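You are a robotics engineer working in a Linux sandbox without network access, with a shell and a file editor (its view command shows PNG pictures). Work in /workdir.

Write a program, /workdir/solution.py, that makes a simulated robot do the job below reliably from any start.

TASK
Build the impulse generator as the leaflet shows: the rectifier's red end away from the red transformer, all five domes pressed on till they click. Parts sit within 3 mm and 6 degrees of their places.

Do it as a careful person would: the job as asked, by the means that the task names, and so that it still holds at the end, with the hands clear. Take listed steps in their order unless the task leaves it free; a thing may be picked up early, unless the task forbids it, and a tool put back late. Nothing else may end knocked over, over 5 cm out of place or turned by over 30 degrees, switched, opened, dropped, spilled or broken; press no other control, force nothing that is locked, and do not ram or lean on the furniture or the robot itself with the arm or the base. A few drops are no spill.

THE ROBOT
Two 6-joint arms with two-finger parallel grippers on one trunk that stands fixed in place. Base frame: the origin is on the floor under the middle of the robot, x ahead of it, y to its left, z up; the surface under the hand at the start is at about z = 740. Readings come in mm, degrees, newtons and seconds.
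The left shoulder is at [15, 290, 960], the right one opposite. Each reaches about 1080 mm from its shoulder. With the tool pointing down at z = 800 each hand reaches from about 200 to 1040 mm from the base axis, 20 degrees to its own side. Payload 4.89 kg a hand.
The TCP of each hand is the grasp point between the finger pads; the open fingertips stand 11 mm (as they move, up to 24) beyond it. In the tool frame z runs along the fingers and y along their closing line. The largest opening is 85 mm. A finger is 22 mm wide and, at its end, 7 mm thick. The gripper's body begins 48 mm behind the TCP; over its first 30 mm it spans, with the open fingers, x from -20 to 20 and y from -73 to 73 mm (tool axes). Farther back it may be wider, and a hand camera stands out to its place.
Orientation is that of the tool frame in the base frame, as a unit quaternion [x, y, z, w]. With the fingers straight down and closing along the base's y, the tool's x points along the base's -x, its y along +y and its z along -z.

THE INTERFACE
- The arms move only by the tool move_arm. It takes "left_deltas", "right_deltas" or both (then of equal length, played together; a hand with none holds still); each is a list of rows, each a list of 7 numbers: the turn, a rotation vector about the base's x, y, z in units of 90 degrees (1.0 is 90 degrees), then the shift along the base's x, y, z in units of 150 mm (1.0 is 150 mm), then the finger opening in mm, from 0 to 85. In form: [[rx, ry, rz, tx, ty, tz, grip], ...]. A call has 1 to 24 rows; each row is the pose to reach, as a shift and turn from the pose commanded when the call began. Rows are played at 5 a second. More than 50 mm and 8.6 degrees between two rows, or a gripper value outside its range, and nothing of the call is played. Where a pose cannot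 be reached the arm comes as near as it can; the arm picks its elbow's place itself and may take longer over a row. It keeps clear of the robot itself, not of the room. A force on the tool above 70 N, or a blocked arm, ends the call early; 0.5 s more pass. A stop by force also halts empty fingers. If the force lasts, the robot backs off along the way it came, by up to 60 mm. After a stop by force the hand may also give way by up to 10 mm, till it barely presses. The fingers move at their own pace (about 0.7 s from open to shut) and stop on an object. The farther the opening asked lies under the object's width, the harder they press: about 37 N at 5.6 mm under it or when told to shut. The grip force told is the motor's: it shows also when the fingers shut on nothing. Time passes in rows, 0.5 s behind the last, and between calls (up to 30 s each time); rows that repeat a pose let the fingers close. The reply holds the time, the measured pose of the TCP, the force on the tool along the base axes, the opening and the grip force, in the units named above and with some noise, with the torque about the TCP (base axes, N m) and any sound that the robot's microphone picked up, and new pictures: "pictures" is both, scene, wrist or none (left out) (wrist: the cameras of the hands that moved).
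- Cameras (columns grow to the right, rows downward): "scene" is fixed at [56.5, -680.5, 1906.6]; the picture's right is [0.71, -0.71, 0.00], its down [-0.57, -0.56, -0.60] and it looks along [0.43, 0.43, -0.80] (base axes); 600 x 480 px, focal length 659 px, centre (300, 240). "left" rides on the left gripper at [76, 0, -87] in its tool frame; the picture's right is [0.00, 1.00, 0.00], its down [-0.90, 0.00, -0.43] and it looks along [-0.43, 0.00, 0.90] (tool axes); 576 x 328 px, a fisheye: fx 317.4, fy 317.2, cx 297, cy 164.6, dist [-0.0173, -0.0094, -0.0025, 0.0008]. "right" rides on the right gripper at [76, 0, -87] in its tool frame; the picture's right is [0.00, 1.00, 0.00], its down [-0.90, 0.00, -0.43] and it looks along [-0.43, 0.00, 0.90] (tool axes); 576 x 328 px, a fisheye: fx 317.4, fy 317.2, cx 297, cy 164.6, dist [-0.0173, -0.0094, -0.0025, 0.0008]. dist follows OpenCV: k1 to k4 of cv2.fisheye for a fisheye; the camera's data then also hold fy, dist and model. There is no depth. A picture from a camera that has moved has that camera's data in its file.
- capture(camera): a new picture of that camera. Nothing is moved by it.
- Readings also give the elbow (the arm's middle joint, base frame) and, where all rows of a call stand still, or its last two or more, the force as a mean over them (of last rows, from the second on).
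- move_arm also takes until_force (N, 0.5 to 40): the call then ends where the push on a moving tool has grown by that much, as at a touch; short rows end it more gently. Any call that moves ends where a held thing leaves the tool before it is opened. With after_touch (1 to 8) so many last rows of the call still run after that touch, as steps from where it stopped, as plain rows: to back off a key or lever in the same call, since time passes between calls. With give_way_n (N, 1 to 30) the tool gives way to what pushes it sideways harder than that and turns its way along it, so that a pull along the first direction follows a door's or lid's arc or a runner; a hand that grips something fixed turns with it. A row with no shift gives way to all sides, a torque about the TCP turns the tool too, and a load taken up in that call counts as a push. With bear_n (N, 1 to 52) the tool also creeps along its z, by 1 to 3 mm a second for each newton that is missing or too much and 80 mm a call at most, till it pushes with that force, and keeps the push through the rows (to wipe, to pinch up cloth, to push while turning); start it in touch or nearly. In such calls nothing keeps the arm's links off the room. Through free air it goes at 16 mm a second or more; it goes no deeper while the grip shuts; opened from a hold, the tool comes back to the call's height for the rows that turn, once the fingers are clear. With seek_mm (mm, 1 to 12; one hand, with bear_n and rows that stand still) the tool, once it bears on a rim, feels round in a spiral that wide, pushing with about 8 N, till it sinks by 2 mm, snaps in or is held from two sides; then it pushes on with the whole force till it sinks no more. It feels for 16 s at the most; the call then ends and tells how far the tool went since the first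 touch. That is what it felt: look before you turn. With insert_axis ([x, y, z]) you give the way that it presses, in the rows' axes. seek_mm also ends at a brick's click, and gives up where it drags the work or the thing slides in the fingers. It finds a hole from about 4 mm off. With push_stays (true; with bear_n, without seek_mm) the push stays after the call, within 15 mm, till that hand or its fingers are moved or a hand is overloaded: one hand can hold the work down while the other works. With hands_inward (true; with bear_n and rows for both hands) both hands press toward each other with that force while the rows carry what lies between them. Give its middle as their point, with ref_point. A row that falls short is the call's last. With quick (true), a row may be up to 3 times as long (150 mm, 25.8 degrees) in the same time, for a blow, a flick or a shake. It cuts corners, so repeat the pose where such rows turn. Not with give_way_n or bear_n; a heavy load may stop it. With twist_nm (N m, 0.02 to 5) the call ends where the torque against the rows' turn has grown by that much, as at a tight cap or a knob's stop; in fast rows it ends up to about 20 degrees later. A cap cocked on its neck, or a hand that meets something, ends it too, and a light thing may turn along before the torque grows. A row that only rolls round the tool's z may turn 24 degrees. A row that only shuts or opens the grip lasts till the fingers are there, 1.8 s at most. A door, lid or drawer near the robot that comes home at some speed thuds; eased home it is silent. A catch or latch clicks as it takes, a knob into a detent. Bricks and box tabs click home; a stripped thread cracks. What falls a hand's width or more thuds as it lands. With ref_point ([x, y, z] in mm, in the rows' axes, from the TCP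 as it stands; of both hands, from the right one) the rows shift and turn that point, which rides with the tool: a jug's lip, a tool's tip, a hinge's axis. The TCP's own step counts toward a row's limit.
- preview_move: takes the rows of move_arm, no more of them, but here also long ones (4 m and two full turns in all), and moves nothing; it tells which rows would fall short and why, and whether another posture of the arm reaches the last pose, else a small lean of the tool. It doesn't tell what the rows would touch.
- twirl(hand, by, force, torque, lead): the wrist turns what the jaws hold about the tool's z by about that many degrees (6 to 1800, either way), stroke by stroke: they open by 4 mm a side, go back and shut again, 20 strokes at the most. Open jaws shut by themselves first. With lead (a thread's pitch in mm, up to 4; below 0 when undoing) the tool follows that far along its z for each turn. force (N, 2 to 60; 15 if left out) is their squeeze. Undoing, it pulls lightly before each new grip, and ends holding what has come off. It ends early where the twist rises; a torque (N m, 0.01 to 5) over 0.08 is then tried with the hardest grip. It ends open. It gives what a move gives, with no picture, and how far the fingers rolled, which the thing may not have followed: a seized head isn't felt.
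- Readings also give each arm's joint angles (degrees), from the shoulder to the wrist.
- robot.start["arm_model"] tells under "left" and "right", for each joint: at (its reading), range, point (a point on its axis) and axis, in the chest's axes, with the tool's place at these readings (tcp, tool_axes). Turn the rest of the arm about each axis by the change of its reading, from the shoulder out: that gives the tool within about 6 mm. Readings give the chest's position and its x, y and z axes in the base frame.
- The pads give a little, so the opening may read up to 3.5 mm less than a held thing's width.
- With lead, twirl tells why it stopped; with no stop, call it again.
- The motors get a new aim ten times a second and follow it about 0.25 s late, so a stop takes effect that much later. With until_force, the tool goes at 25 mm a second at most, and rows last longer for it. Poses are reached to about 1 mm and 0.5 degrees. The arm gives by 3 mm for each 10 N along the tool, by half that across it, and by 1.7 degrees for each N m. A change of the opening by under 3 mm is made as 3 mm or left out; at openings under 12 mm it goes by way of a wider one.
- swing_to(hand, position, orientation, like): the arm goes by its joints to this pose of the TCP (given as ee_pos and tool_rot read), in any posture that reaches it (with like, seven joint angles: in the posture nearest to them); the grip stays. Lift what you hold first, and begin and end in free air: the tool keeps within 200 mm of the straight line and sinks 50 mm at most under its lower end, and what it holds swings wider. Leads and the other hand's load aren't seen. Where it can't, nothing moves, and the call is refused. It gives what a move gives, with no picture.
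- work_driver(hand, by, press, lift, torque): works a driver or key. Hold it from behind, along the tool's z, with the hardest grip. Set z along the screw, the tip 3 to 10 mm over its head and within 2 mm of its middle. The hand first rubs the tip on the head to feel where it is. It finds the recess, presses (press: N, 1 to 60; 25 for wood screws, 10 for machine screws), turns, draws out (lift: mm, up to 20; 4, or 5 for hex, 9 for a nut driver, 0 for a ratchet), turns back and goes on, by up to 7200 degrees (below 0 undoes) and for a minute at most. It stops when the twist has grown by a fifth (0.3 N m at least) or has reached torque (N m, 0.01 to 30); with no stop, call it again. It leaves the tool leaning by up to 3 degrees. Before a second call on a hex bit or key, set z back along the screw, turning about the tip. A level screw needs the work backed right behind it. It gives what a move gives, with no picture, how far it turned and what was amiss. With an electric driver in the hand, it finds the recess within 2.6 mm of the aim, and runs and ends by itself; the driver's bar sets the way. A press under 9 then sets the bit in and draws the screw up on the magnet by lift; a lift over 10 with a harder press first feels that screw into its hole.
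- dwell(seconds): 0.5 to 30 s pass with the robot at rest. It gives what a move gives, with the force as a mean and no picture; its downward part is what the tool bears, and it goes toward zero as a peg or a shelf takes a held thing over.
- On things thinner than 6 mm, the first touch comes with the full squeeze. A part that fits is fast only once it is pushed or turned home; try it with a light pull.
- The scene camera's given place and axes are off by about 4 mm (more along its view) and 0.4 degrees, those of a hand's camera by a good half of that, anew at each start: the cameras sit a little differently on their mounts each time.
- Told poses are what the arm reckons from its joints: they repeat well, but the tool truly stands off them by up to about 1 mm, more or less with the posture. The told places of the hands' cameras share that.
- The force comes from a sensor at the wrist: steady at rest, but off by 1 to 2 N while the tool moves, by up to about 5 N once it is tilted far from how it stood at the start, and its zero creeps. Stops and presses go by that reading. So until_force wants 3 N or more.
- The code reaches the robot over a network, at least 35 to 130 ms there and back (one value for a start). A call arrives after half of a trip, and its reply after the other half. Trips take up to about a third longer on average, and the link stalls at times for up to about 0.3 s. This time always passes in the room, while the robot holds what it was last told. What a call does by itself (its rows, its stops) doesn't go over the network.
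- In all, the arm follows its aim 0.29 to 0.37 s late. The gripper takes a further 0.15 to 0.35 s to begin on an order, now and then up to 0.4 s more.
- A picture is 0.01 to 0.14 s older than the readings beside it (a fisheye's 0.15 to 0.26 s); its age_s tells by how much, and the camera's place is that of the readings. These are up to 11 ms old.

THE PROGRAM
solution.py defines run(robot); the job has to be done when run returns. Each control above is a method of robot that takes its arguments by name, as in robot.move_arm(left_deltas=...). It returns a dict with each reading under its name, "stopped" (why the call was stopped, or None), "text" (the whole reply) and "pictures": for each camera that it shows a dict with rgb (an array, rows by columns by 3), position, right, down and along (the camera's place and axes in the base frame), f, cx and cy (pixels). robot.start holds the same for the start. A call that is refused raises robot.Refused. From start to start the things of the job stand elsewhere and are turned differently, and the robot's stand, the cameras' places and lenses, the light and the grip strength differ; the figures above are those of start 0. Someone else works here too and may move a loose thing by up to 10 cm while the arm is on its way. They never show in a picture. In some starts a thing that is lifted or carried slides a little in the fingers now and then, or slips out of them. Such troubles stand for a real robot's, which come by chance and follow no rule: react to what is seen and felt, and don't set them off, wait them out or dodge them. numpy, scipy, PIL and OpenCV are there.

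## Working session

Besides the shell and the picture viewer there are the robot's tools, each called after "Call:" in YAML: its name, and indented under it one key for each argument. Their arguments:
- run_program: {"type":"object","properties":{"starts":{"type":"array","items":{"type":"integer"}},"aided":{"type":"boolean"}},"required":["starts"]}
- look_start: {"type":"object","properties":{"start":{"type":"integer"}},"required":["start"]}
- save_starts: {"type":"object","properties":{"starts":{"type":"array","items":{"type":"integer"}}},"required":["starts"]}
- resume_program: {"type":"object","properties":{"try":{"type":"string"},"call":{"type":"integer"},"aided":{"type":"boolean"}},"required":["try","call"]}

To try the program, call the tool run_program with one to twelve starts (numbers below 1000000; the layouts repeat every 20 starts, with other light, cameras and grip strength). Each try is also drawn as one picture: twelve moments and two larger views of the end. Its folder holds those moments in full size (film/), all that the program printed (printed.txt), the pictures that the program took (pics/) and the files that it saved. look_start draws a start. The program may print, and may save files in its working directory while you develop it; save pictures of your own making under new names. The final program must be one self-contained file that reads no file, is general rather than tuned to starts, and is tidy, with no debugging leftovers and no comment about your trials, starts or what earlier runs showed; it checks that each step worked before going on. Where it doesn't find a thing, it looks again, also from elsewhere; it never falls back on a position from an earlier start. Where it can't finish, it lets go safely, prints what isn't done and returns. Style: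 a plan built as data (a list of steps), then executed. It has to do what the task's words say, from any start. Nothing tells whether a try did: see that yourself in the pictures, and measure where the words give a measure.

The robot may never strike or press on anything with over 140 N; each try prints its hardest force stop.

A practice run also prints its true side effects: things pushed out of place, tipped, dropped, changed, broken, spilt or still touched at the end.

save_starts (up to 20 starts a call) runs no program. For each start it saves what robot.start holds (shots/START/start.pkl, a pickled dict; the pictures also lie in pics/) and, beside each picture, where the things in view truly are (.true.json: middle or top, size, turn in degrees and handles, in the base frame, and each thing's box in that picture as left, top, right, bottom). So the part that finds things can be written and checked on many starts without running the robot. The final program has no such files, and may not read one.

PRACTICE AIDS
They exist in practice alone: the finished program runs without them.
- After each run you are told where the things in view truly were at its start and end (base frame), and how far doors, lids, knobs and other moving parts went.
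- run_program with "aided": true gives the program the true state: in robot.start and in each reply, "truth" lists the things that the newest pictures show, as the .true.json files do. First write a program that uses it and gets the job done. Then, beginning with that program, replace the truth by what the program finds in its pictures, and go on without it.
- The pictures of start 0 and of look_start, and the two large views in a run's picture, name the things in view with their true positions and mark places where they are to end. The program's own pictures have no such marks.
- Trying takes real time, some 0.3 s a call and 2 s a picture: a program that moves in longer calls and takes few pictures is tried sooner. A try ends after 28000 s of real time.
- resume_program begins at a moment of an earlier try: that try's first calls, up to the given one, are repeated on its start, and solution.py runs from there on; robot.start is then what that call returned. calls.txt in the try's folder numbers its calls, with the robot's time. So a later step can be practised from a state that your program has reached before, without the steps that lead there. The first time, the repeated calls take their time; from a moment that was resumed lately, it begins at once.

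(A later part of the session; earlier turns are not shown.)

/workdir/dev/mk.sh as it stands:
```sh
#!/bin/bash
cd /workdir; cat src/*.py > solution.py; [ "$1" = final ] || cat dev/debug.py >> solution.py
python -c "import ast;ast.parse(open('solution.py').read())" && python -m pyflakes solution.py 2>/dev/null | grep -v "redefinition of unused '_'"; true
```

```bash
cd /workdir && cat src/80_job.py
```

```text
# ------------------------------------------------------------------ the work

SWEEP = [(420, 400, -12), (420, 130, -12), (600, 130, -5), (790, 130, 6), (790, 400, 6), (600, 400, -5)]
LEEWAY = {**dict.fromkeys(COLUMNS + STICKS, 6.5), CUP: 7.0, DOME: 7.3}   # less than a miss leaves
PROBES = [(0, 0, 0), (0, 0, -3.5), (0, 0, 3.5), (-1.1, 0, 0), (1.1, 0, 0), (0, 1.1, 0), (0, -1.1, 0),
          (0, 0, -7), (0, 0, 7), (1.3, 1.3, 0), (-1.3, -1.3, 0), (1.3, -1.3, 0), (-1.3, 1.3, 0)]


def pad_frame(hold):
    """In the tool: a frame on the held part's axis between the pads, its z along that axis."""
    axis = unit(hold[:3, 2] * (1, 0, 1))
    frame = shift(place_of(hold) + hold[:3, 2] * ((8 * Z - place_of(hold)) @ hold[:3, 2]))
    frame[:3, :3] = np.column_stack([np.cross(Y, axis), Y, axis])
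    return frame


def centred(hold):
    """The hold once the pads have pushed the part into their middle."""
    frame = pad_frame(hold)
    squared = turn(swing(hold[:3, 2], frame[:3, 2]))
    return shift(place_of(frame) * (1, 0, 1)) @ squared @ shift(-place_of(frame)) @ hold


class Builder:
    def __init__(self, robot):
        self.hands = [Hand(robot, side) for side in ('left', 'right')]
        self.bench, self.sweeps = None, 0

    # ---- getting about

    def idle_hands(self):
        return [hand for hand in self.hands if not hand.load]

    def free_way(self, hand, goal):
        poses = self.bench.room().route(hand, goal) if self.bench else [goal]
        if not poses:
            raise Setback(f'there is no free way for the {hand.side} hand')
        return poses

    def send_home(self, hand):
        if length(place_of(hand.aim) - place_of(hand.home)) > 30:
            hand.move(*self.free_way(hand, hand.home))

    def route(self, hand, goal):
        """Gets the other hand out of the way, if it is idle, and gives this hand's way."""
        for other in self.idle_hands():
            if other is not hand:
                self.send_home(other)
        return self.free_way(hand, goal)

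    # ---- looking

    def sweep(self):
        """Pictures of the whole table, from other places at each call."""
        forward, yaw = [(0, 0), (50, 25), (-40, -25)][self.sweeps % 3]
        self.sweeps += 1
        pictures = []
        for hand in self.hands:
            self.send_home(hand)
        for hand in self.hands:
            hand.grip = 85.0
            own = [hand.look(hand.within_reach(tool_pose((x + forward, y * hand.sign, HIGH), yaw, lean)))
                   for x, y, lean in SWEEP]
            if self.sweeps == 1:
                hand.camera.balance(own)
            pictures += own
            hand.move(hand.home)
        return pictures

    def set_up(self):
        """Finds the fixed things, and by the plate how the cameras sit on the hands."""
        pictures = []
        for _ in range(3):
            pictures += self.sweep()
            view = Overview(pictures)
            plate, leaflet = find_plate(view), find_leaflet(view)
            if plate and leaflet:
                break
        else:
            raise Setback('the plate or the leaflet is not to be seen')
        self.bench = Bench(plate, find_table(view, plate), leaflet, find_rack(view))
        self.bench.clutter.carve(pictures)
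        for hand in self.hands:
            for yaw, height in ((70 * hand.sign, 235), (0, 205), (-70 * hand.sign, 235)):
                tool = tool_pose((*place_of(plate.pose)[:2], TABLE + height), yaw, -8)
                pictures.append(hand.look(*self.route(hand, hand.within_reach(tool))))
        calibrate(plate, pictures, self.bench.towers['red'])
        self.bench = Bench(plate, self.bench.table, leaflet, self.bench.rack)
        self.take_stock(pictures)

    def peer(self, place):
        """A picture of this place from as near as a hand gets, if any does."""
        room = self.bench.room()
        for height, yaw in itertools.product((160, 215), (0, 60, -60)):
            tools = [(hand, hand.within_reach(tool_pose((*place[:2], TABLE + height), yaw)))
                     for hand in self.hands]
            hand, tool = min(tools, key=lambda pair: length(place_of(pair[1]) - place)
                             + 10 * pair[0].strain(pair[1]))
            if room.admits(hand, tool, 85, 15):
                return [hand.look(*self.route(hand, tool))]
        return []

    def take_stock(self, pictures, known=None):
        """Finds the loose parts; looks closer where in doubt, and again where some are missing."""
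        for attempt in range(4):
            self.bench.clutter.carve(pictures)
            search = Search(pictures, self.bench)
            search.first_look() if known is None else search.look_again(known)
            doubts = search.doubts()
            search.accept(0.72)
            self.bench.loose = search.found
            if doubts and attempt % 2 == 0:
                pictures = pictures + sum((self.peer(place) for place in doubts[:4]), [])
            elif search.missing and attempt < 2:
                pictures, known = pictures + self.sweep(), known or search.found
            else:
                break

    def side_view(self, hand, thing, above):
        """For the parts that one picture leaves in doubt: a pose that sees them from the side."""
        room, pivot = self.bench.room(), shift(thing.middle)
        for rise, angle in itertools.product((0, 40), (90, 60, 40)):
            poses = [shift(Z * rise) @ pivot @ turn(Z * sign * angle) @ inverse(pivot) @ above
                     for sign in (-1, 1) if thing.fallen or thing.name in (*STICKS, DOME)]
            for pose in sorted(poses, key=hand.strain):
                if (abs(yaw_and_swing(pose)[0] - yaw_and_swing(above)[0]) < 120
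                        and room.admits(hand, pose, hand.grip, 12)):
                    return [pose]
        return []

    def look_closely(self, thing, pictures):
        """Sees exactly where a loose part is."""
        match = self.bench.match(thing, pictures)
        pose = max((fit_resting(thing.name, thing.pose, match, reach) for reach in (3, 12)),
                   key=match.likeness)
        if match.likeness(pose) < (0.75 if thing.fallen else 0.87) * SURE[thing.name]:
            self.bench.tried_in_vain.append(thing.middle)
            raise Setback(f'the {thing.name} is not where it was')
        thing.pose = settled(thing.name, pose, match, self.bench.ground(place_of(pose)))

    def check_hold(self, hand, picture):
        """Sees how the part lies in the fingers by now. True if it has slid."""
        name, tool = hand.load.name, picture.tool
        match, frame = Match(hand.load.shape, [picture]), tool @ pad_frame(hand.hold)
        spin, tilt = 3 * (name in COLUMNS), 4 * (name != DOME)
        before = match.refine(tool @ hand.hold, (0, 0.4, 0, 0, 0, 0), frame)
        steady = match.search([before], grid(2, 0.5, [tool[:3, 0]]))
        steady = match.refine(steady, (0.5, 0.3, 0.15, 0, 0, spin), frame)
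        tilts = range(-3 * tilt, 3 * tilt + 1, 4)
        slid = match.search([frame @ turn(Y * angle) @ inverse(frame) @ before for angle in tilts],
                            apply(turn(Z * heading(tool[:3, 0])), block((-1.4, 0, -22), (1.4, 0, 6), 0.7)))
        slid = match.refine(slid, (0.3, 0.3, 0.5, 0, tilt / 8, spin), frame)
        has_slid = (match.edge_scores(slid)[0] > match.edge_scores(steady)[0] + 0.08
                    and max(length(place_of(slid - before)), angle_between(slid, before) / 2) > 2.5)
        pose = slid if has_slid else steady
        if match.likeness(pose) < 0.3:
            raise Setback(f'the {name} is not to be seen in the fingers')
        hold = inverse(tool) @ pose
        if not has_slid:
            hold[0, 3] += 0.7 * (hand.hold - hold)[0, 3]    # the close-up told this better
        hand.hold = hold
        return has_slid

    # ---- handling

    def pick(self, thing, goals):
        """Takes the part so that it can be brought to one of the goals. None if no hand can."""
        room = self.bench.room([thing])
        choice = choose_grip(self.idle_hands(), thing, room, goals)
        for _ in range(3):
            if not choice.hand:
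                return None
            hand = choice.hand
            hand.grip = choice.opening
            views = self.side_view(hand, thing, hover(choice.tool)) + [hover(choice.tool)]
            self.look_closely(thing, [hand.look(*self.route(hand, view)) for view in views])
            choice = choose_grip(self.idle_hands(), thing, room, goals, ready=hand)
            if choice.hand is hand and angle_between(choice.tool, hand.aim) < 35:
                break
        else:
            raise Setback(f'no steady grip on the {thing.name} was found')
        if hand.grip != choice.opening:
            hand.set_grip(choice.opening)
        hand.move(*self.route(hand, hover(choice.tool)))
        if hand.feel(way_in(choice.tool), 7, 10) or hand.feel(choice.tool, 7, 4):
            raise Setback(f'the fingers met something on their way to the {thing.name}')
        hand.set_grip(thing.width - 8)
        if abs(hand.opening - thing.width) > 3:
            hand.set_grip(choice.opening)
            self.bench.tried_in_vain.append(thing.middle)
            raise Setback(f'the fingers missed the {thing.name}')
        self.bench.loose.remove(thing)
        hand.load, hand.hold = thing, centred(inverse(hand.tool) @ thing.pose)
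        return hand

    def plan_release(self, hand, goals):
        choice = choose_release(hand, hand.load.width, hand.hold, goals, self.bench.room(), leeway=1.5)
        if not choice.hand:
            raise Setback(f'the {hand.load.name} cannot be put down as it is held')
        return choice

    def lower(self, hand, tool, leeway):
        """Lets the held part down. True if it got within the leeway of this pose of the tool."""
        above = shift(Z * 22) @ tool
        start = at_height(tool, max(hand.aim[2, 3], above[2, 3]))
        hand.move(start, rest=1)
        touched = hand.feel(above, 7, 10) or hand.feel(shift(Z * -12) @ tool, 5, 3)
        if not (touched and hand.holding):
            raise Setback(f'the {hand.load.name} met nothing where it was to stand')
        home = hand.tool[2, 3] - tool[2, 3] < leeway
        hand.move(at_height(hand.aim, hand.tool[2, 3]) if home else start, rest=1)
        return home

    def let_go(self, hand, choice):
        """Opens the fingers and backs off; gives the part and a picture of it."""
        thing, hand.load = hand.load, None
        thing.pose = choice.tool @ hand.hold
        hand.set_grip(choice.opening)
        return thing, hand.look(way_in(hand.aim), hover(hand.aim))

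    def set_down(self, hand):
        """Puts the held part onto a free place on the table."""
        goals = self.bench.parking(hand.load)
        for leeway in (5, 10, 25):
            above = hover(self.plan_release(hand, goals).tool)
            picture = hand.look(*self.route(hand, above))
            with suppress(Setback):             # out of sight, it is still put down by feel
                self.check_hold(hand, picture)
            spot = (above @ hand.hold)[:2, 3]
            near = [length(pose[:2, 3] - spot) < 30 for _, pose in goals]
            choice = self.plan_release(hand, list(itertools.compress(goals, near)))
            hand.move(*self.route(hand, hover(choice.tool)))
            if self.lower(hand, choice.tool, leeway):
                self.bench.loose.append(self.let_go(hand, choice)[0])
                return
            goals = [goal for goal, taken in zip(goals, near) if not taken]
        raise Setback(f'no free place for the {hand.load.name} was found')

    def hand_over(self, giver, lean):
        """Holds a toppled part up, its top upward, for the other hand to take. Gives that hand."""
        bench, (taker,) = self.bench, self.idle_hands()
        place = np.array([420, -250 * giver.sign, HIGH])
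        yaw = giver.wrist(tool_pose(place))[1]
        low, high = tool_pose(place, yaw), tool_pose(place + Z * 1.35 * lean, yaw, lean)
        over = high[2, 3] + 150
        self.check_hold(giver, giver.look(*self.route(giver, low)))
        thing = Thing(giver.load.name, high @ giver.hold)
        try:
            taker.move(at_height(taker.home, over))
            giver.move(high, rest=2)
            bench.loose.append(thing)
            bench.grippers = [Gripper(giver.tool, giver.opening)]
            if thing.toppled or not self.pick(thing, bench.parking(thing)):
                raise Setback(f'the {thing.name} cannot be taken over')
            giver.load = None
            giver.set_grip(thing.width + 20)
        finally:
            bench.loose, bench.grippers = [other for other in bench.loose if other is not thing], []
            taker.retreat(at_height(taker.aim, over), at_height(taker.home, over), taker.home)
            giver.retreat(low)
        return taker

    def move_aside(self, thing):
        """Puts the part onto a free place, upright if that can be done. False if no hand gets it."""
        hand = self.pick(thing, self.bench.parking(thing))
        if hand and thing.toppled and offering_lean(hand.hold):
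            hand = self.hand_over(hand, offering_lean(hand.hold))
        if hand:
            self.set_down(hand)
        return bool(hand)

    def make_room(self, thing, shifted):
        """Moves the part aside or else a neighbour, but none twice. False if none can be moved."""
        near = [other for other in self.bench.loose if length(other.middle - thing.middle) < 125
                and (other.fallen or other not in shifted)]
        for other in sorted(near, key=lambda other: length(other.middle - thing.middle)):
            if self.move_aside(other):
                shifted.append(other)
                return True
        return False

    def clear_the_way(self):
        """Moves the parts that the towers would stand on or shut in."""
        bench, towers = self.bench, self.bench.finished_towers()

        def cost(thing, extra=()):
            return choose_grip(self.hands, thing, bench.room([thing], extra)).cost

        site = Room([tower.hull for tower in towers])
        near = [thing for thing in bench.loose if site.tree.query(thing.middle)[0] < 110]
        blocking = [thing for thing in near if site.load_gap(thing) < 10
                    or cost(thing, towers) > min(cost(thing) + 2, 8)]
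        shifted = []
        for thing in sorted(blocking, key=cost):
            for _ in range(4):
                if thing in shifted or not self.make_room(thing, shifted):
                    break

    def fetch(self, name, goals):
        """Takes up a part of this name, after moving it or its neighbours if no grip will do."""
        def cost(part):
            return choose_grip(self.hands, part, self.bench.room([part]), goals).cost

        shifted = []
        for _ in range(5):
            parts = [thing for thing in self.bench.loose if thing.name == name]
            if not parts:
                raise Setback(f'no {name} is to be seen')
            parts = [part for part in parts if not part.fallen] or parts
            thing = min(parts, key=cost) if len(parts) > 1 else parts[0]
            hand = not thing.fallen and self.pick(thing, goals)
            if hand:
                return hand
            if not self.make_room(thing, shifted):
                break
        raise Setback(f'the {name} cannot be gripped')

    def viewpoint(self, hand, tool):
        """A pose near this one from which the camera sees past the held part to its seat."""
        room, sides = self.bench.room(), [(-10, 65), (-10, -65)]
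        back, across = unit(tool[:3, 0] * (1, 1, 0)), unit(tool[:3, 1] * (1, 1, 0))
        for height, (x, y) in itertools.product(
                (45, 70), sides if hand.load.name in STICKS else [(-25, 0), (0, 45), (0, -45)]):
            pose = shift(back * x + across * y + Z * height) @ tool
            if (room.load_gap(Thing(hand.load.name, pose @ hand.hold)) > 10
                    and room.admits(hand, pose, hand.opening, 8)):
                return pose
        return shift(Z * 45) @ tool

    # ---- the steps of the plan

    def fit(self, step):
        """Brings the step's part onto its post or posts, unless it is there."""
        if self.bench.has(step.part, step.posts):
            return
        bench, bases = self.bench, self.bench.bases(step.posts)

        def goals():
            return [(0.0, pose) for pose in alike(step.part, seat_on(step.part, bases))]

        hand = self.fetch(step.part, goals())
        probes = iter(PROBES)
        for _ in PROBES:
            planned = self.plan_release(hand, goals()).tool
            picture = hand.look(*self.route(hand, self.viewpoint(hand, planned)))
            if self.check_hold(hand, picture):
                probes = iter(PROBES)
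            held = Thing(step.part, picture.tool @ hand.hold)
            for colour in step.posts:
                bench.locate_top(colour, picture, held)
            choice = self.plan_release(hand, [
                (angle_between(pose @ inverse(hand.hold), planned) / 20, pose) for _, pose in goals()])
            hand.move(*self.route(hand, shift(Z * 45) @ choice.tool))
            hand.heard, pivot = '', shift(place_of(choice.tool @ hand.hold))
            x, y, yaw = next(probes)
            tool = pivot @ nudge((x, y, 0, 0, 0, yaw)) @ inverse(pivot) @ choice.tool
            if self.lower(hand, tool, LEEWAY[step.part]):
                break
        else:
            raise Setback(f'the {step.part} does not go home')
        thing, picture = self.let_go(hand, choice)
        if not self.sits(step, [picture]):
            raise Setback(f'the {step.part} does not sit as it should')
        if 'snap' in hand.heard:
            bench.clicked.add(step.posts)

    def sits(self, step, pictures):
        """Whether the pictures show the step's part in its place; if so it counts as built."""
        bases = self.bench.bases(step.posts)
        thing = Thing(step.part, seat_on(step.part, bases))
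        match = self.bench.match(thing, pictures)
        match.others = [other for other in match.others if step.part in STICKS or other not in bases]
        poses = [match.refine(thing.pose, (1, 1, 1, 0, 0, 0), reaches=(2, 1.5)),
                 fit_resting(step.part, thing.pose, match, 1.5)]
        poses = [pose for pose in poses if length(place_of(pose - thing.pose)) < 4
                 and match.likeness(pose) > (0.65 if step.part == DOME else 0.35)]
        if not poses:
            return False
        pose = poses[-1]
        if step.part not in STICKS:
            pose = shift(place_of(pose - thing.pose)) @ thing.pose
        self.bench.add(Thing(step.part, pose), step.posts)
        return True

    def press(self, step):
        """Presses a dome with the shut fingertips, harder and harder, till it clicks."""
        self.fit(step)
        if step.posts in self.bench.clicked:
            return
        dome, = self.bench.bases(step.posts)
        room, top = self.bench.room([dome]), apply(dome.pose, Z * dome.shape.top)
        tools = [tool_pose(top, yaw, lean) @ shift(Z * -fingertip(0))
                 for yaw in range(-90, 91, 15) for lean in (0, 6, 12)]
        options = [(full_strain(hand, tool) + length(yaw_and_swing(tool)[1]) / 6
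                    + 0.5 * (length(place_of(hand.aim) - top) > 200), hand, tool)
                   for hand in self.hands for tool in tools]
        for _, hand, tool in sorted(options, key=lambda option: option[0]):
            if room.admits(hand, tool, 0, 8):
                break
        else:
            raise Setback('no hand gets at the dome')
        hand.grip, hand.heard = 0.0, ''
        hand.move(*self.route(hand, hover(tool)))
        hand.set_grip(0)
        hand.move(shift(Z * 14) @ tool, rest=3)
        unloaded = hand.reading('wrist_force')
        if not hand.feel(shift(Z * -8) @ tool, 5, 3):
            raise Setback('the fingers found no dome to press')
        while ('snap' not in hand.heard and length(hand.reading('wrist_force') - unloaded) < 52
               and hand.tool[2, 3] > tool[2, 3] - 6 and hand.aim[2, 3] > tool[2, 3] - 35):
            hand.move(shift(Z * -3.5) @ hand.aim, rest=1)
        hand.move(hover(tool))
        if 'snap' not in hand.heard:
            raise Setback('the dome did not click')
        self.bench.clicked.add(step.posts)

    # ---- going through with it

    def free_hands(self):
        """Lifts the hands clear and puts down what is still held."""
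        for hand in self.hands:
            if hand.aim[2, 3] < CRUISE - 5:
                hand.feel(way_in(hand.aim), 30, 10)
                hand.retreat(hand.within_reach(at_height(hand.aim, CRUISE)))
            if not hand.holding:
                hand.load = None
        for hand in self.hands:
            if hand.load:
                self.set_down(hand)

    def recover(self, step):
        """Sorts out the hands, sees whether the step's part is in its place, and looks round."""
        self.free_hands()
        self.bench.forget(step.part, step.posts)
        pictures = self.sweep()
        seat = seat_on(step.part, self.bench.bases(step.posts))
        self.sits(step, self.peer(place_of(seat)) or pictures)
        self.take_stock(pictures, self.bench.loose)

    def carry_out(self, step):
        for attempt in range(8):
            try:
                if attempt:
                    self.recover(step)
                if attempt or step is PLAN[0]:
                    self.clear_the_way()
                return step.action(self, step)
            except Setback as setback:
                print(f'{step}: {setback}')
        raise Setback('it was tried eight times')

    def withdraw(self):
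        self.free_hands()
        for hand in self.hands:
            self.send_home(hand)


@dataclass(frozen=True)
class Step:
    action: object
    part: str
    posts: tuple

    def __str__(self):
        return f'{self.action.__name__} the {self.part} at {" and ".join(self.posts)}'


PLAN = [
    Step(Builder.fit, 'support insulator', ('brown',)),
    Step(Builder.fit, 'blue capacitor', ('blue',)),
    Step(Builder.fit, 'tail resistor', ('white',)),
    Step(Builder.fit, 'yellow capacitor', ('yellow',)),
    *(Step(Builder.fit, CUP, (colour,)) for colour in POSTS),
    Step(Builder.fit, 'rectifier stick', ('red', 'brown')),
    Step(Builder.fit, 'green resistor', ('brown', 'blue')),
    Step(Builder.fit, 'spark gap tube', ('blue', 'white')),
    Step(Builder.fit, 'orange resistor', ('white', 'yellow')),
    *(Step(action, DOME, (colour,)) for colour in POSTS for action in (Builder.fit, Builder.press)),
]


def run(robot):
    builder, left = Builder(robot), list(PLAN)
    try:
        builder.set_up()
        while left:
            builder.carry_out(left[0])
            left.pop(0)
    except (Setback, robot.Refused) as reason:
        print(f'Stopping: {reason}. Not done:', *left, sep='\n  ')
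    try:
        builder.withdraw()
    except (Setback, robot.Refused) as reason:
        print(f'The hands are not clear: {reason}')
    if not left:
        print('The impulse generator is built.')
```

```bash
cd /workdir && cat dev/debug.py; cat dev/ev.sh
```

```text
# ================= development only
import pickle, time, traceback
_S = dict(robot=None, truth={}, log=[], calls=0, t=0.0, pics=0, ims=[])
_out = open('log.txt', 'w')
def _say(*a):
    print(f"[{_S['calls']} {_S['t']:.0f}s]", *a, file=_out, flush=True)
_print = print
def print(*a, **k):
    _print(*a, **k)
    if 'file' not in k: _say('PRINT', *a)
class _Robot:
    def __init__(s, r): s.r = r; s.start = r.start; s.Refused = r.Refused
    def __getattr__(s, name):
        def call(**k):
            rep = getattr(s.r, name)(**k); _S['calls'] += 1; _S['t'] = rep.get('time_s', _S['t'])
            t = rep.get('truth')
            if t: _S['truth'] = t['things'] if isinstance(t, dict) else t
            txt = rep['text']
            odd = [l for l in txt.splitlines() if l.startswith('heard') or 'out of reach' in l]
            if odd or (rep.get('stopped') and 'until_force' not in k): _say('   !', rep.get('stopped'), *odd)
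            if rep.get('stopped') and 'until_force' in k and 'grown' not in str(rep.get('stopped')) and _S.get('st') != str(rep['stopped'])[:12]:
                _S['st'] = str(rep['stopped'])[:12]; _say('   stop text:', rep['stopped'])
            return rep
        return call
def _err(name, pose):
    c = [t for t in _S['truth'] if t['name'] == name]
    if not c: return ''
    m = apply(pose, SHAPES[name].middle); t = min(c, key=lambda t: length(m - t['centre']))
    yaw = wrap(heading(pose[:3, 2]) - t['yaw'], 180) if name in STICKS else wrap(heading(pose[:3, 0]) - t['yaw'], 90) * (name != DOME)
    tilt = math.degrees(math.asin(abs(pose[2, 2]))) if name in STICKS else math.degrees(math.acos(min(1, pose[2, 2])))
    return f"err {(m - t['centre']).round(1)} yaw {yaw:.1f} tilt {tilt:.1f}/{t['tilt']}"
def _crop(pic, things, text, half=130, sc=1.5):
    u0 = pic.project(np.mean([t.middle for t in things], 0)); M = np.array([[sc, 0, sc * (half - u0[0])], [0, sc, sc * (half - u0[1])]])
    im = cv2.warpAffine(np.ascontiguousarray(pic.data['rgb'][..., ::-1]), M, (int(2 * half * sc),) * 2, flags=cv2.INTER_CUBIC)
    for k, t in enumerate(things):
        for _, c in Match(t.shape, [pic], [o for o in things if o is not t and o.name != 'socket']).curves(t.pose):
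            for u in pic.project(apply(t.pose, c[:, :3])):
                q = np.round((u - u0 + half) * sc).astype(int)
                if 0 <= q.min() and q.max() < len(im): im[q[1], q[0]] = (255, 0, 255) if k == 0 else (0, 0, 255)
    cv2.putText(im, f"{_S['calls']} {text}", (3, 12), 0, .42, (0, 255, 255), 1)
    cv2.imwrite(f"ov_{_S['calls']:04d}_{text.split()[0]}.jpg", im, [1, 92])
def _keep(tag, pics, **k):
    _S['log'].append(dict(tag=tag, call=_S['calls'], truth=_S['truth'], pics=[dict(n=p.n, side=p.side, data={a: b for a, b in p.data.items() if a != 'rgb'}, tool=p.tool, opening=p.opening, mount=p.camera.mount.copy(), gains=p.camera.gains) for p in pics], **k))
def _wrap(cls, name):
    def deco(f):
        old = getattr(cls, name)
        setattr(cls, name, lambda *a, **k: f(old, *a, **k))
    return deco
def _tp(tool):
    yaw, off = yaw_and_swing(tool); return f"{place_of(tool).round(1)} yaw {yaw:.0f} off {length(off):.0f}"
@_wrap(Hand, 'look')
def _(old, h, *g):
    p = old(h, *g); p.n = _S['calls']; p.side = h.side; return p
@_wrap(Hand, 'feel')
def _(old, h, goal, force, step):
    r = old(h, goal, force, step)
    if r: _say(f"   touch {(place_of(h.tool) - place_of(goal)).round(1)} from goal, F {h.reading('wrist_force')} open {h.opening}")
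    return r
@_wrap(Builder, 'take_stock')
def _(old, b, pics, known=None):
    t0 = time.process_time(); old(b, pics, known)
    _keep('stock', pics, known=known and [(t.name, t.pose) for t in known], loose=[(t.name, t.pose) for t in b.bench.loose], built=[(t.name, t.pose) for t in b.bench.built], fixed={k: getattr(b.bench, k) and getattr(b.bench, k).pose for k in ('plate', 'leaflet', 'rack')}, table=b.bench.table, clutter=np.packbits(b.bench.clutter.solid))
    _say(f"stock {len(b.bench.loose)}/{b.bench.wanted.total()} cpu {time.process_time() - t0:.0f} plate {place_of(b.bench.plate.pose).round(1)}", [(t.name[:5], *t.middle.round().astype(int).tolist()) for t in b.bench.loose])
@_wrap(Builder, 'look_closely')
def _(old, b, t, pics):
    before = t.pose
    try: old(b, t, pics)
    finally:
        _keep('close', pics, name=t.name, before=before, pose=t.pose)
        _say(f"  close {t.name} {t.middle.round(1)} moved {length(place_of(t.pose) - place_of(before)):.1f} like {b.bench.match(t, pics).likeness(t.pose):.2f}", _err(t.name, t.pose))
        _crop(pics[-1], [t], 'close ' + t.name, *((130, 1.5) if t.fallen else (65, 3)))
@_wrap(Builder, 'pick')
def _(old, b, t, goals):
    h = old(b, t, goals)
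    _say(f"  picked {t.name} by {h.side} {_tp(h.tool)} open {h.opening} hold {place_of(h.hold).round(1)}" if h else f"  no grip for {t.name}")
    return h
@_wrap(Builder, 'check_hold')
def _(old, b, h, pic):
    before = h.hold
    try: return old(b, h, pic)
    finally:
        d = h.hold @ inverse(before); now = pic.tool @ h.hold; m = Match(h.load.shape, [pic])
        _keep('hold', [pic], name=h.load.name, before=before, hold=h.hold)
        _say(f"  hold {h.load.name} shift {(apply(h.hold, h.load.shape.middle) - apply(before, h.load.shape.middle)).round(1)} turn {rotation_vector(d).round(1)} like {m.likeness(now):.2f} open {h.opening}", _err(h.load.name, now), '| before', _err(h.load.name, pic.tool @ before))
        _S['pic'] = pic
        _crop(pic, [Thing(h.load.name, now)], 'hold ' + h.load.name)
@_wrap(Builder, 'lower')
def _(old, b, h, tool, leeway):
    r = old(b, h, tool, leeway); _say(f"  lower {h.load.name} -> {r} at {_tp(tool)} part {apply(tool @ h.hold, h.load.shape.middle).round(1)}"); return r
@_wrap(Builder, 'sits')
def _(old, b, step, pics):
    bases = b.bench.bases(step.posts); seat = seat_on(step.part, bases); r = old(b, step, pics)
    t = (b.bench.bridges[step.posts] if step.part in STICKS else b.bench.towers[step.posts[0]][-1]) if r else Thing(step.part, seat)
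    _keep('sits', pics, name=step.part, seat=seat, pose=t.pose, ok=r, bases=[(x.name, x.pose) for x in bases], built=[(x.name, x.pose) for x in b.bench.built])
    _say(f"  sits {r} off seat {(place_of(t.pose) - place_of(seat)).round(1)} like {Match(t.shape, pics).likeness(t.pose):.2f}", _err(t.name, t.pose))
    _crop(pics[-1], [t], 'sits ' + t.name, 100, 2); return r
@_wrap(Builder, 'carry_out')
def _(old, b, step):
    _say('STEP', step, f'cpu {time.process_time():.0f}'); return old(b, step)
_run = run
def run(robot):
    try: _run(_Robot(robot))
    except Exception: print(traceback.format_exc()[-1500:])
    finally:
        _say('END', f'cpu {time.process_time():.0f}'); pickle.dump(_S['log'], open('log.pkl', 'wb')); _print('calls', _S['calls'], 'time', _S['t'])
import os, random
_N = int(os.getcwd().rsplit('start', 1)[1]) if 'start' in os.getcwd() and os.getcwd().rsplit('start', 1)[1].isdigit() else -1
_say('start', _N, os.getcwd())
def _drop(b, h, goal, rng):
    """carry toward goal and open the fingers on the way"""
    up = at_height(h.aim, CRUISE); h.move(up)
    n = max(3, math.ceil(length(place_of(goal) - place_of(up)) / 45)); k = rng.randrange(1, n)
    goal = shift(place_of(goal) - place_of(up)) @ up
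    rows = [[0, 0, 0, *((place_of(goal) - place_of(up)) * (i + 1) / n / 150), h.grip if i < k - 2 else 60] for i in range(n)]
    h.reply = h.robot.move_arm(**{f'{h.side}_deltas': np.array(rows, float).tolist()}); h.aim = h.tool; h.grip = 60.
    h.set_grip(60); _say('NOTE dropped', h.load.name); h.load = None
@_wrap(Builder, 'hand_over')
def _(old, b, h, pitch):
    _say(f'NOTE hand_over {h.load.name} from {h.side} pitch {pitch:.0f}'); r = old(b, h, pitch); _say('NOTE taken over'); return r
def _topple(b, t, rng):
    """let a part fall from a leaning hand over a free place"""
    goals = b.bench.parking(t); h = b.pick(t, goals)
    if not h: return
    tool = b.plan_release(h, goals).tool; h.move(*b.route(h, at_height(tool, CRUISE)))
    yaw = h.wrist(tool)[1] + rng.uniform(-40, 40)
    h.move(tool_pose((*place_of(tool)[:2], TABLE + (90 if t.name in COLUMNS else 125)), yaw, -40 if t.name in COLUMNS else -65), rest=2)
    h.set_grip(70); t.pose = shift((*place_of(h.tool @ h.hold)[:2], TABLE)); b.bench.loose.append(Thing('tail resistor', t.pose)); h.load = None; _say('NOTE dropped', t.name); h.move(at_height(tool, CRUISE))
if 1000 <= _N < 2000:
    def _run(robot):
        b = Builder(robot); b.set_up(); rng = random.Random(_N)
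        for name in (CUP, DOME, CUP, DOME):
            try: _topple(b, rng.choice([t for t in b.bench.loose if t.name == name]), rng)
            except Setback as x: _say('NOTE', x); break
        b.bench.loose = [t for t in b.bench.loose if t.name != 'tail resistor'] + [t for t in b.bench.loose if t.name == 'tail resistor'][:1]
        for _ in range(3):
            try:
                b.free_hands(); b.take_stock(b.sweep(), b.bench.loose); fallen = [t for t in b.bench.loose if t.fallen]
                _say('NOTE fallen', [(t.name, _err(t.name, t.pose)) for t in fallen])
                if not fallen: break
                for t in fallen: b.move_aside(t)
            except Setback as x: print(x)
        b.withdraw()
if 2000 <= _N < 3000:
    _rng = random.Random(_N); _S['drops'] = set(_rng.sample(range(18), 3)); _S['fetches'] = 0
    @_wrap(Builder, 'fetch')
    def _(old, b, name, goals):
        h = old(b, name, goals); _S['fetches'] += 1
        if _S['fetches'] - 1 in _S['drops']:
            goal = b.plan_release(h, goals).tool; up = at_height(h.aim, CRUISE); share = _rng.choice((0, 0, .3, .6))
            h.move(at_height(up, CRUISE - _rng.uniform(0, 60) * (share == 0)))
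            if share: h.move(*b.route(h, between(up, at_height(goal, CRUISE), share)))
            g = h.grip; h.set_grip(g + 14); h.set_grip(g); _say('NOTE dropped', name, share); raise Setback('injected drop')
        return h
#!/bin/bash
# events of note in the runs that match
for d in /workdir/runs/$1*; do [ -f $d/log.pkl ] || continue; echo "== $(basename $d) $(tail -1 $d/log.txt)"; python - $d/log.txt <<'P'
import sys,re
for l in open(sys.argv[1]):
    l=l.rstrip(); show='PRINT' in l or '-> False' in l or 'no grip' in l or ('!' in l and 'snap' not in l) or 'NOTE' in l
    m=re.search(r'moved ([\d.]+) like ([\d.]+)',l); show|=bool(m and (float(m[1])>6 or float(m[2])<.45))
    m=re.search(r'hold .* shift \[(.*?)\] turn \[(.*?)\] like ([\d.]+)',l); show|=bool(m and (max(abs(float(x)) for x in m[1].split())>2.3 or max(abs(float(x)) for x in m[2].split())>5 or float(m[3])<.45))
    m=re.search(r'sits (\w+).* like ([\d.]+)',l); show|=bool(m and m[1]=='True' and float(m[2])<.4)
    m=re.search(r'stock (\d+)/(\d+)',l); show|=bool(m and m[1]!=m[2])
    if show and 'is built' not in l: print(l[:215] if 'stock' not in l else l[:40])
P
done
```

```bash
cd /workdir && bash dev/mk.sh && rm -f dev/bench*.pkl && df -h /workdir | tail -1 && du -sh runs
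```

```text
/dev/vda        252G  2.6G   79G   4% /
1.1G	runs
```

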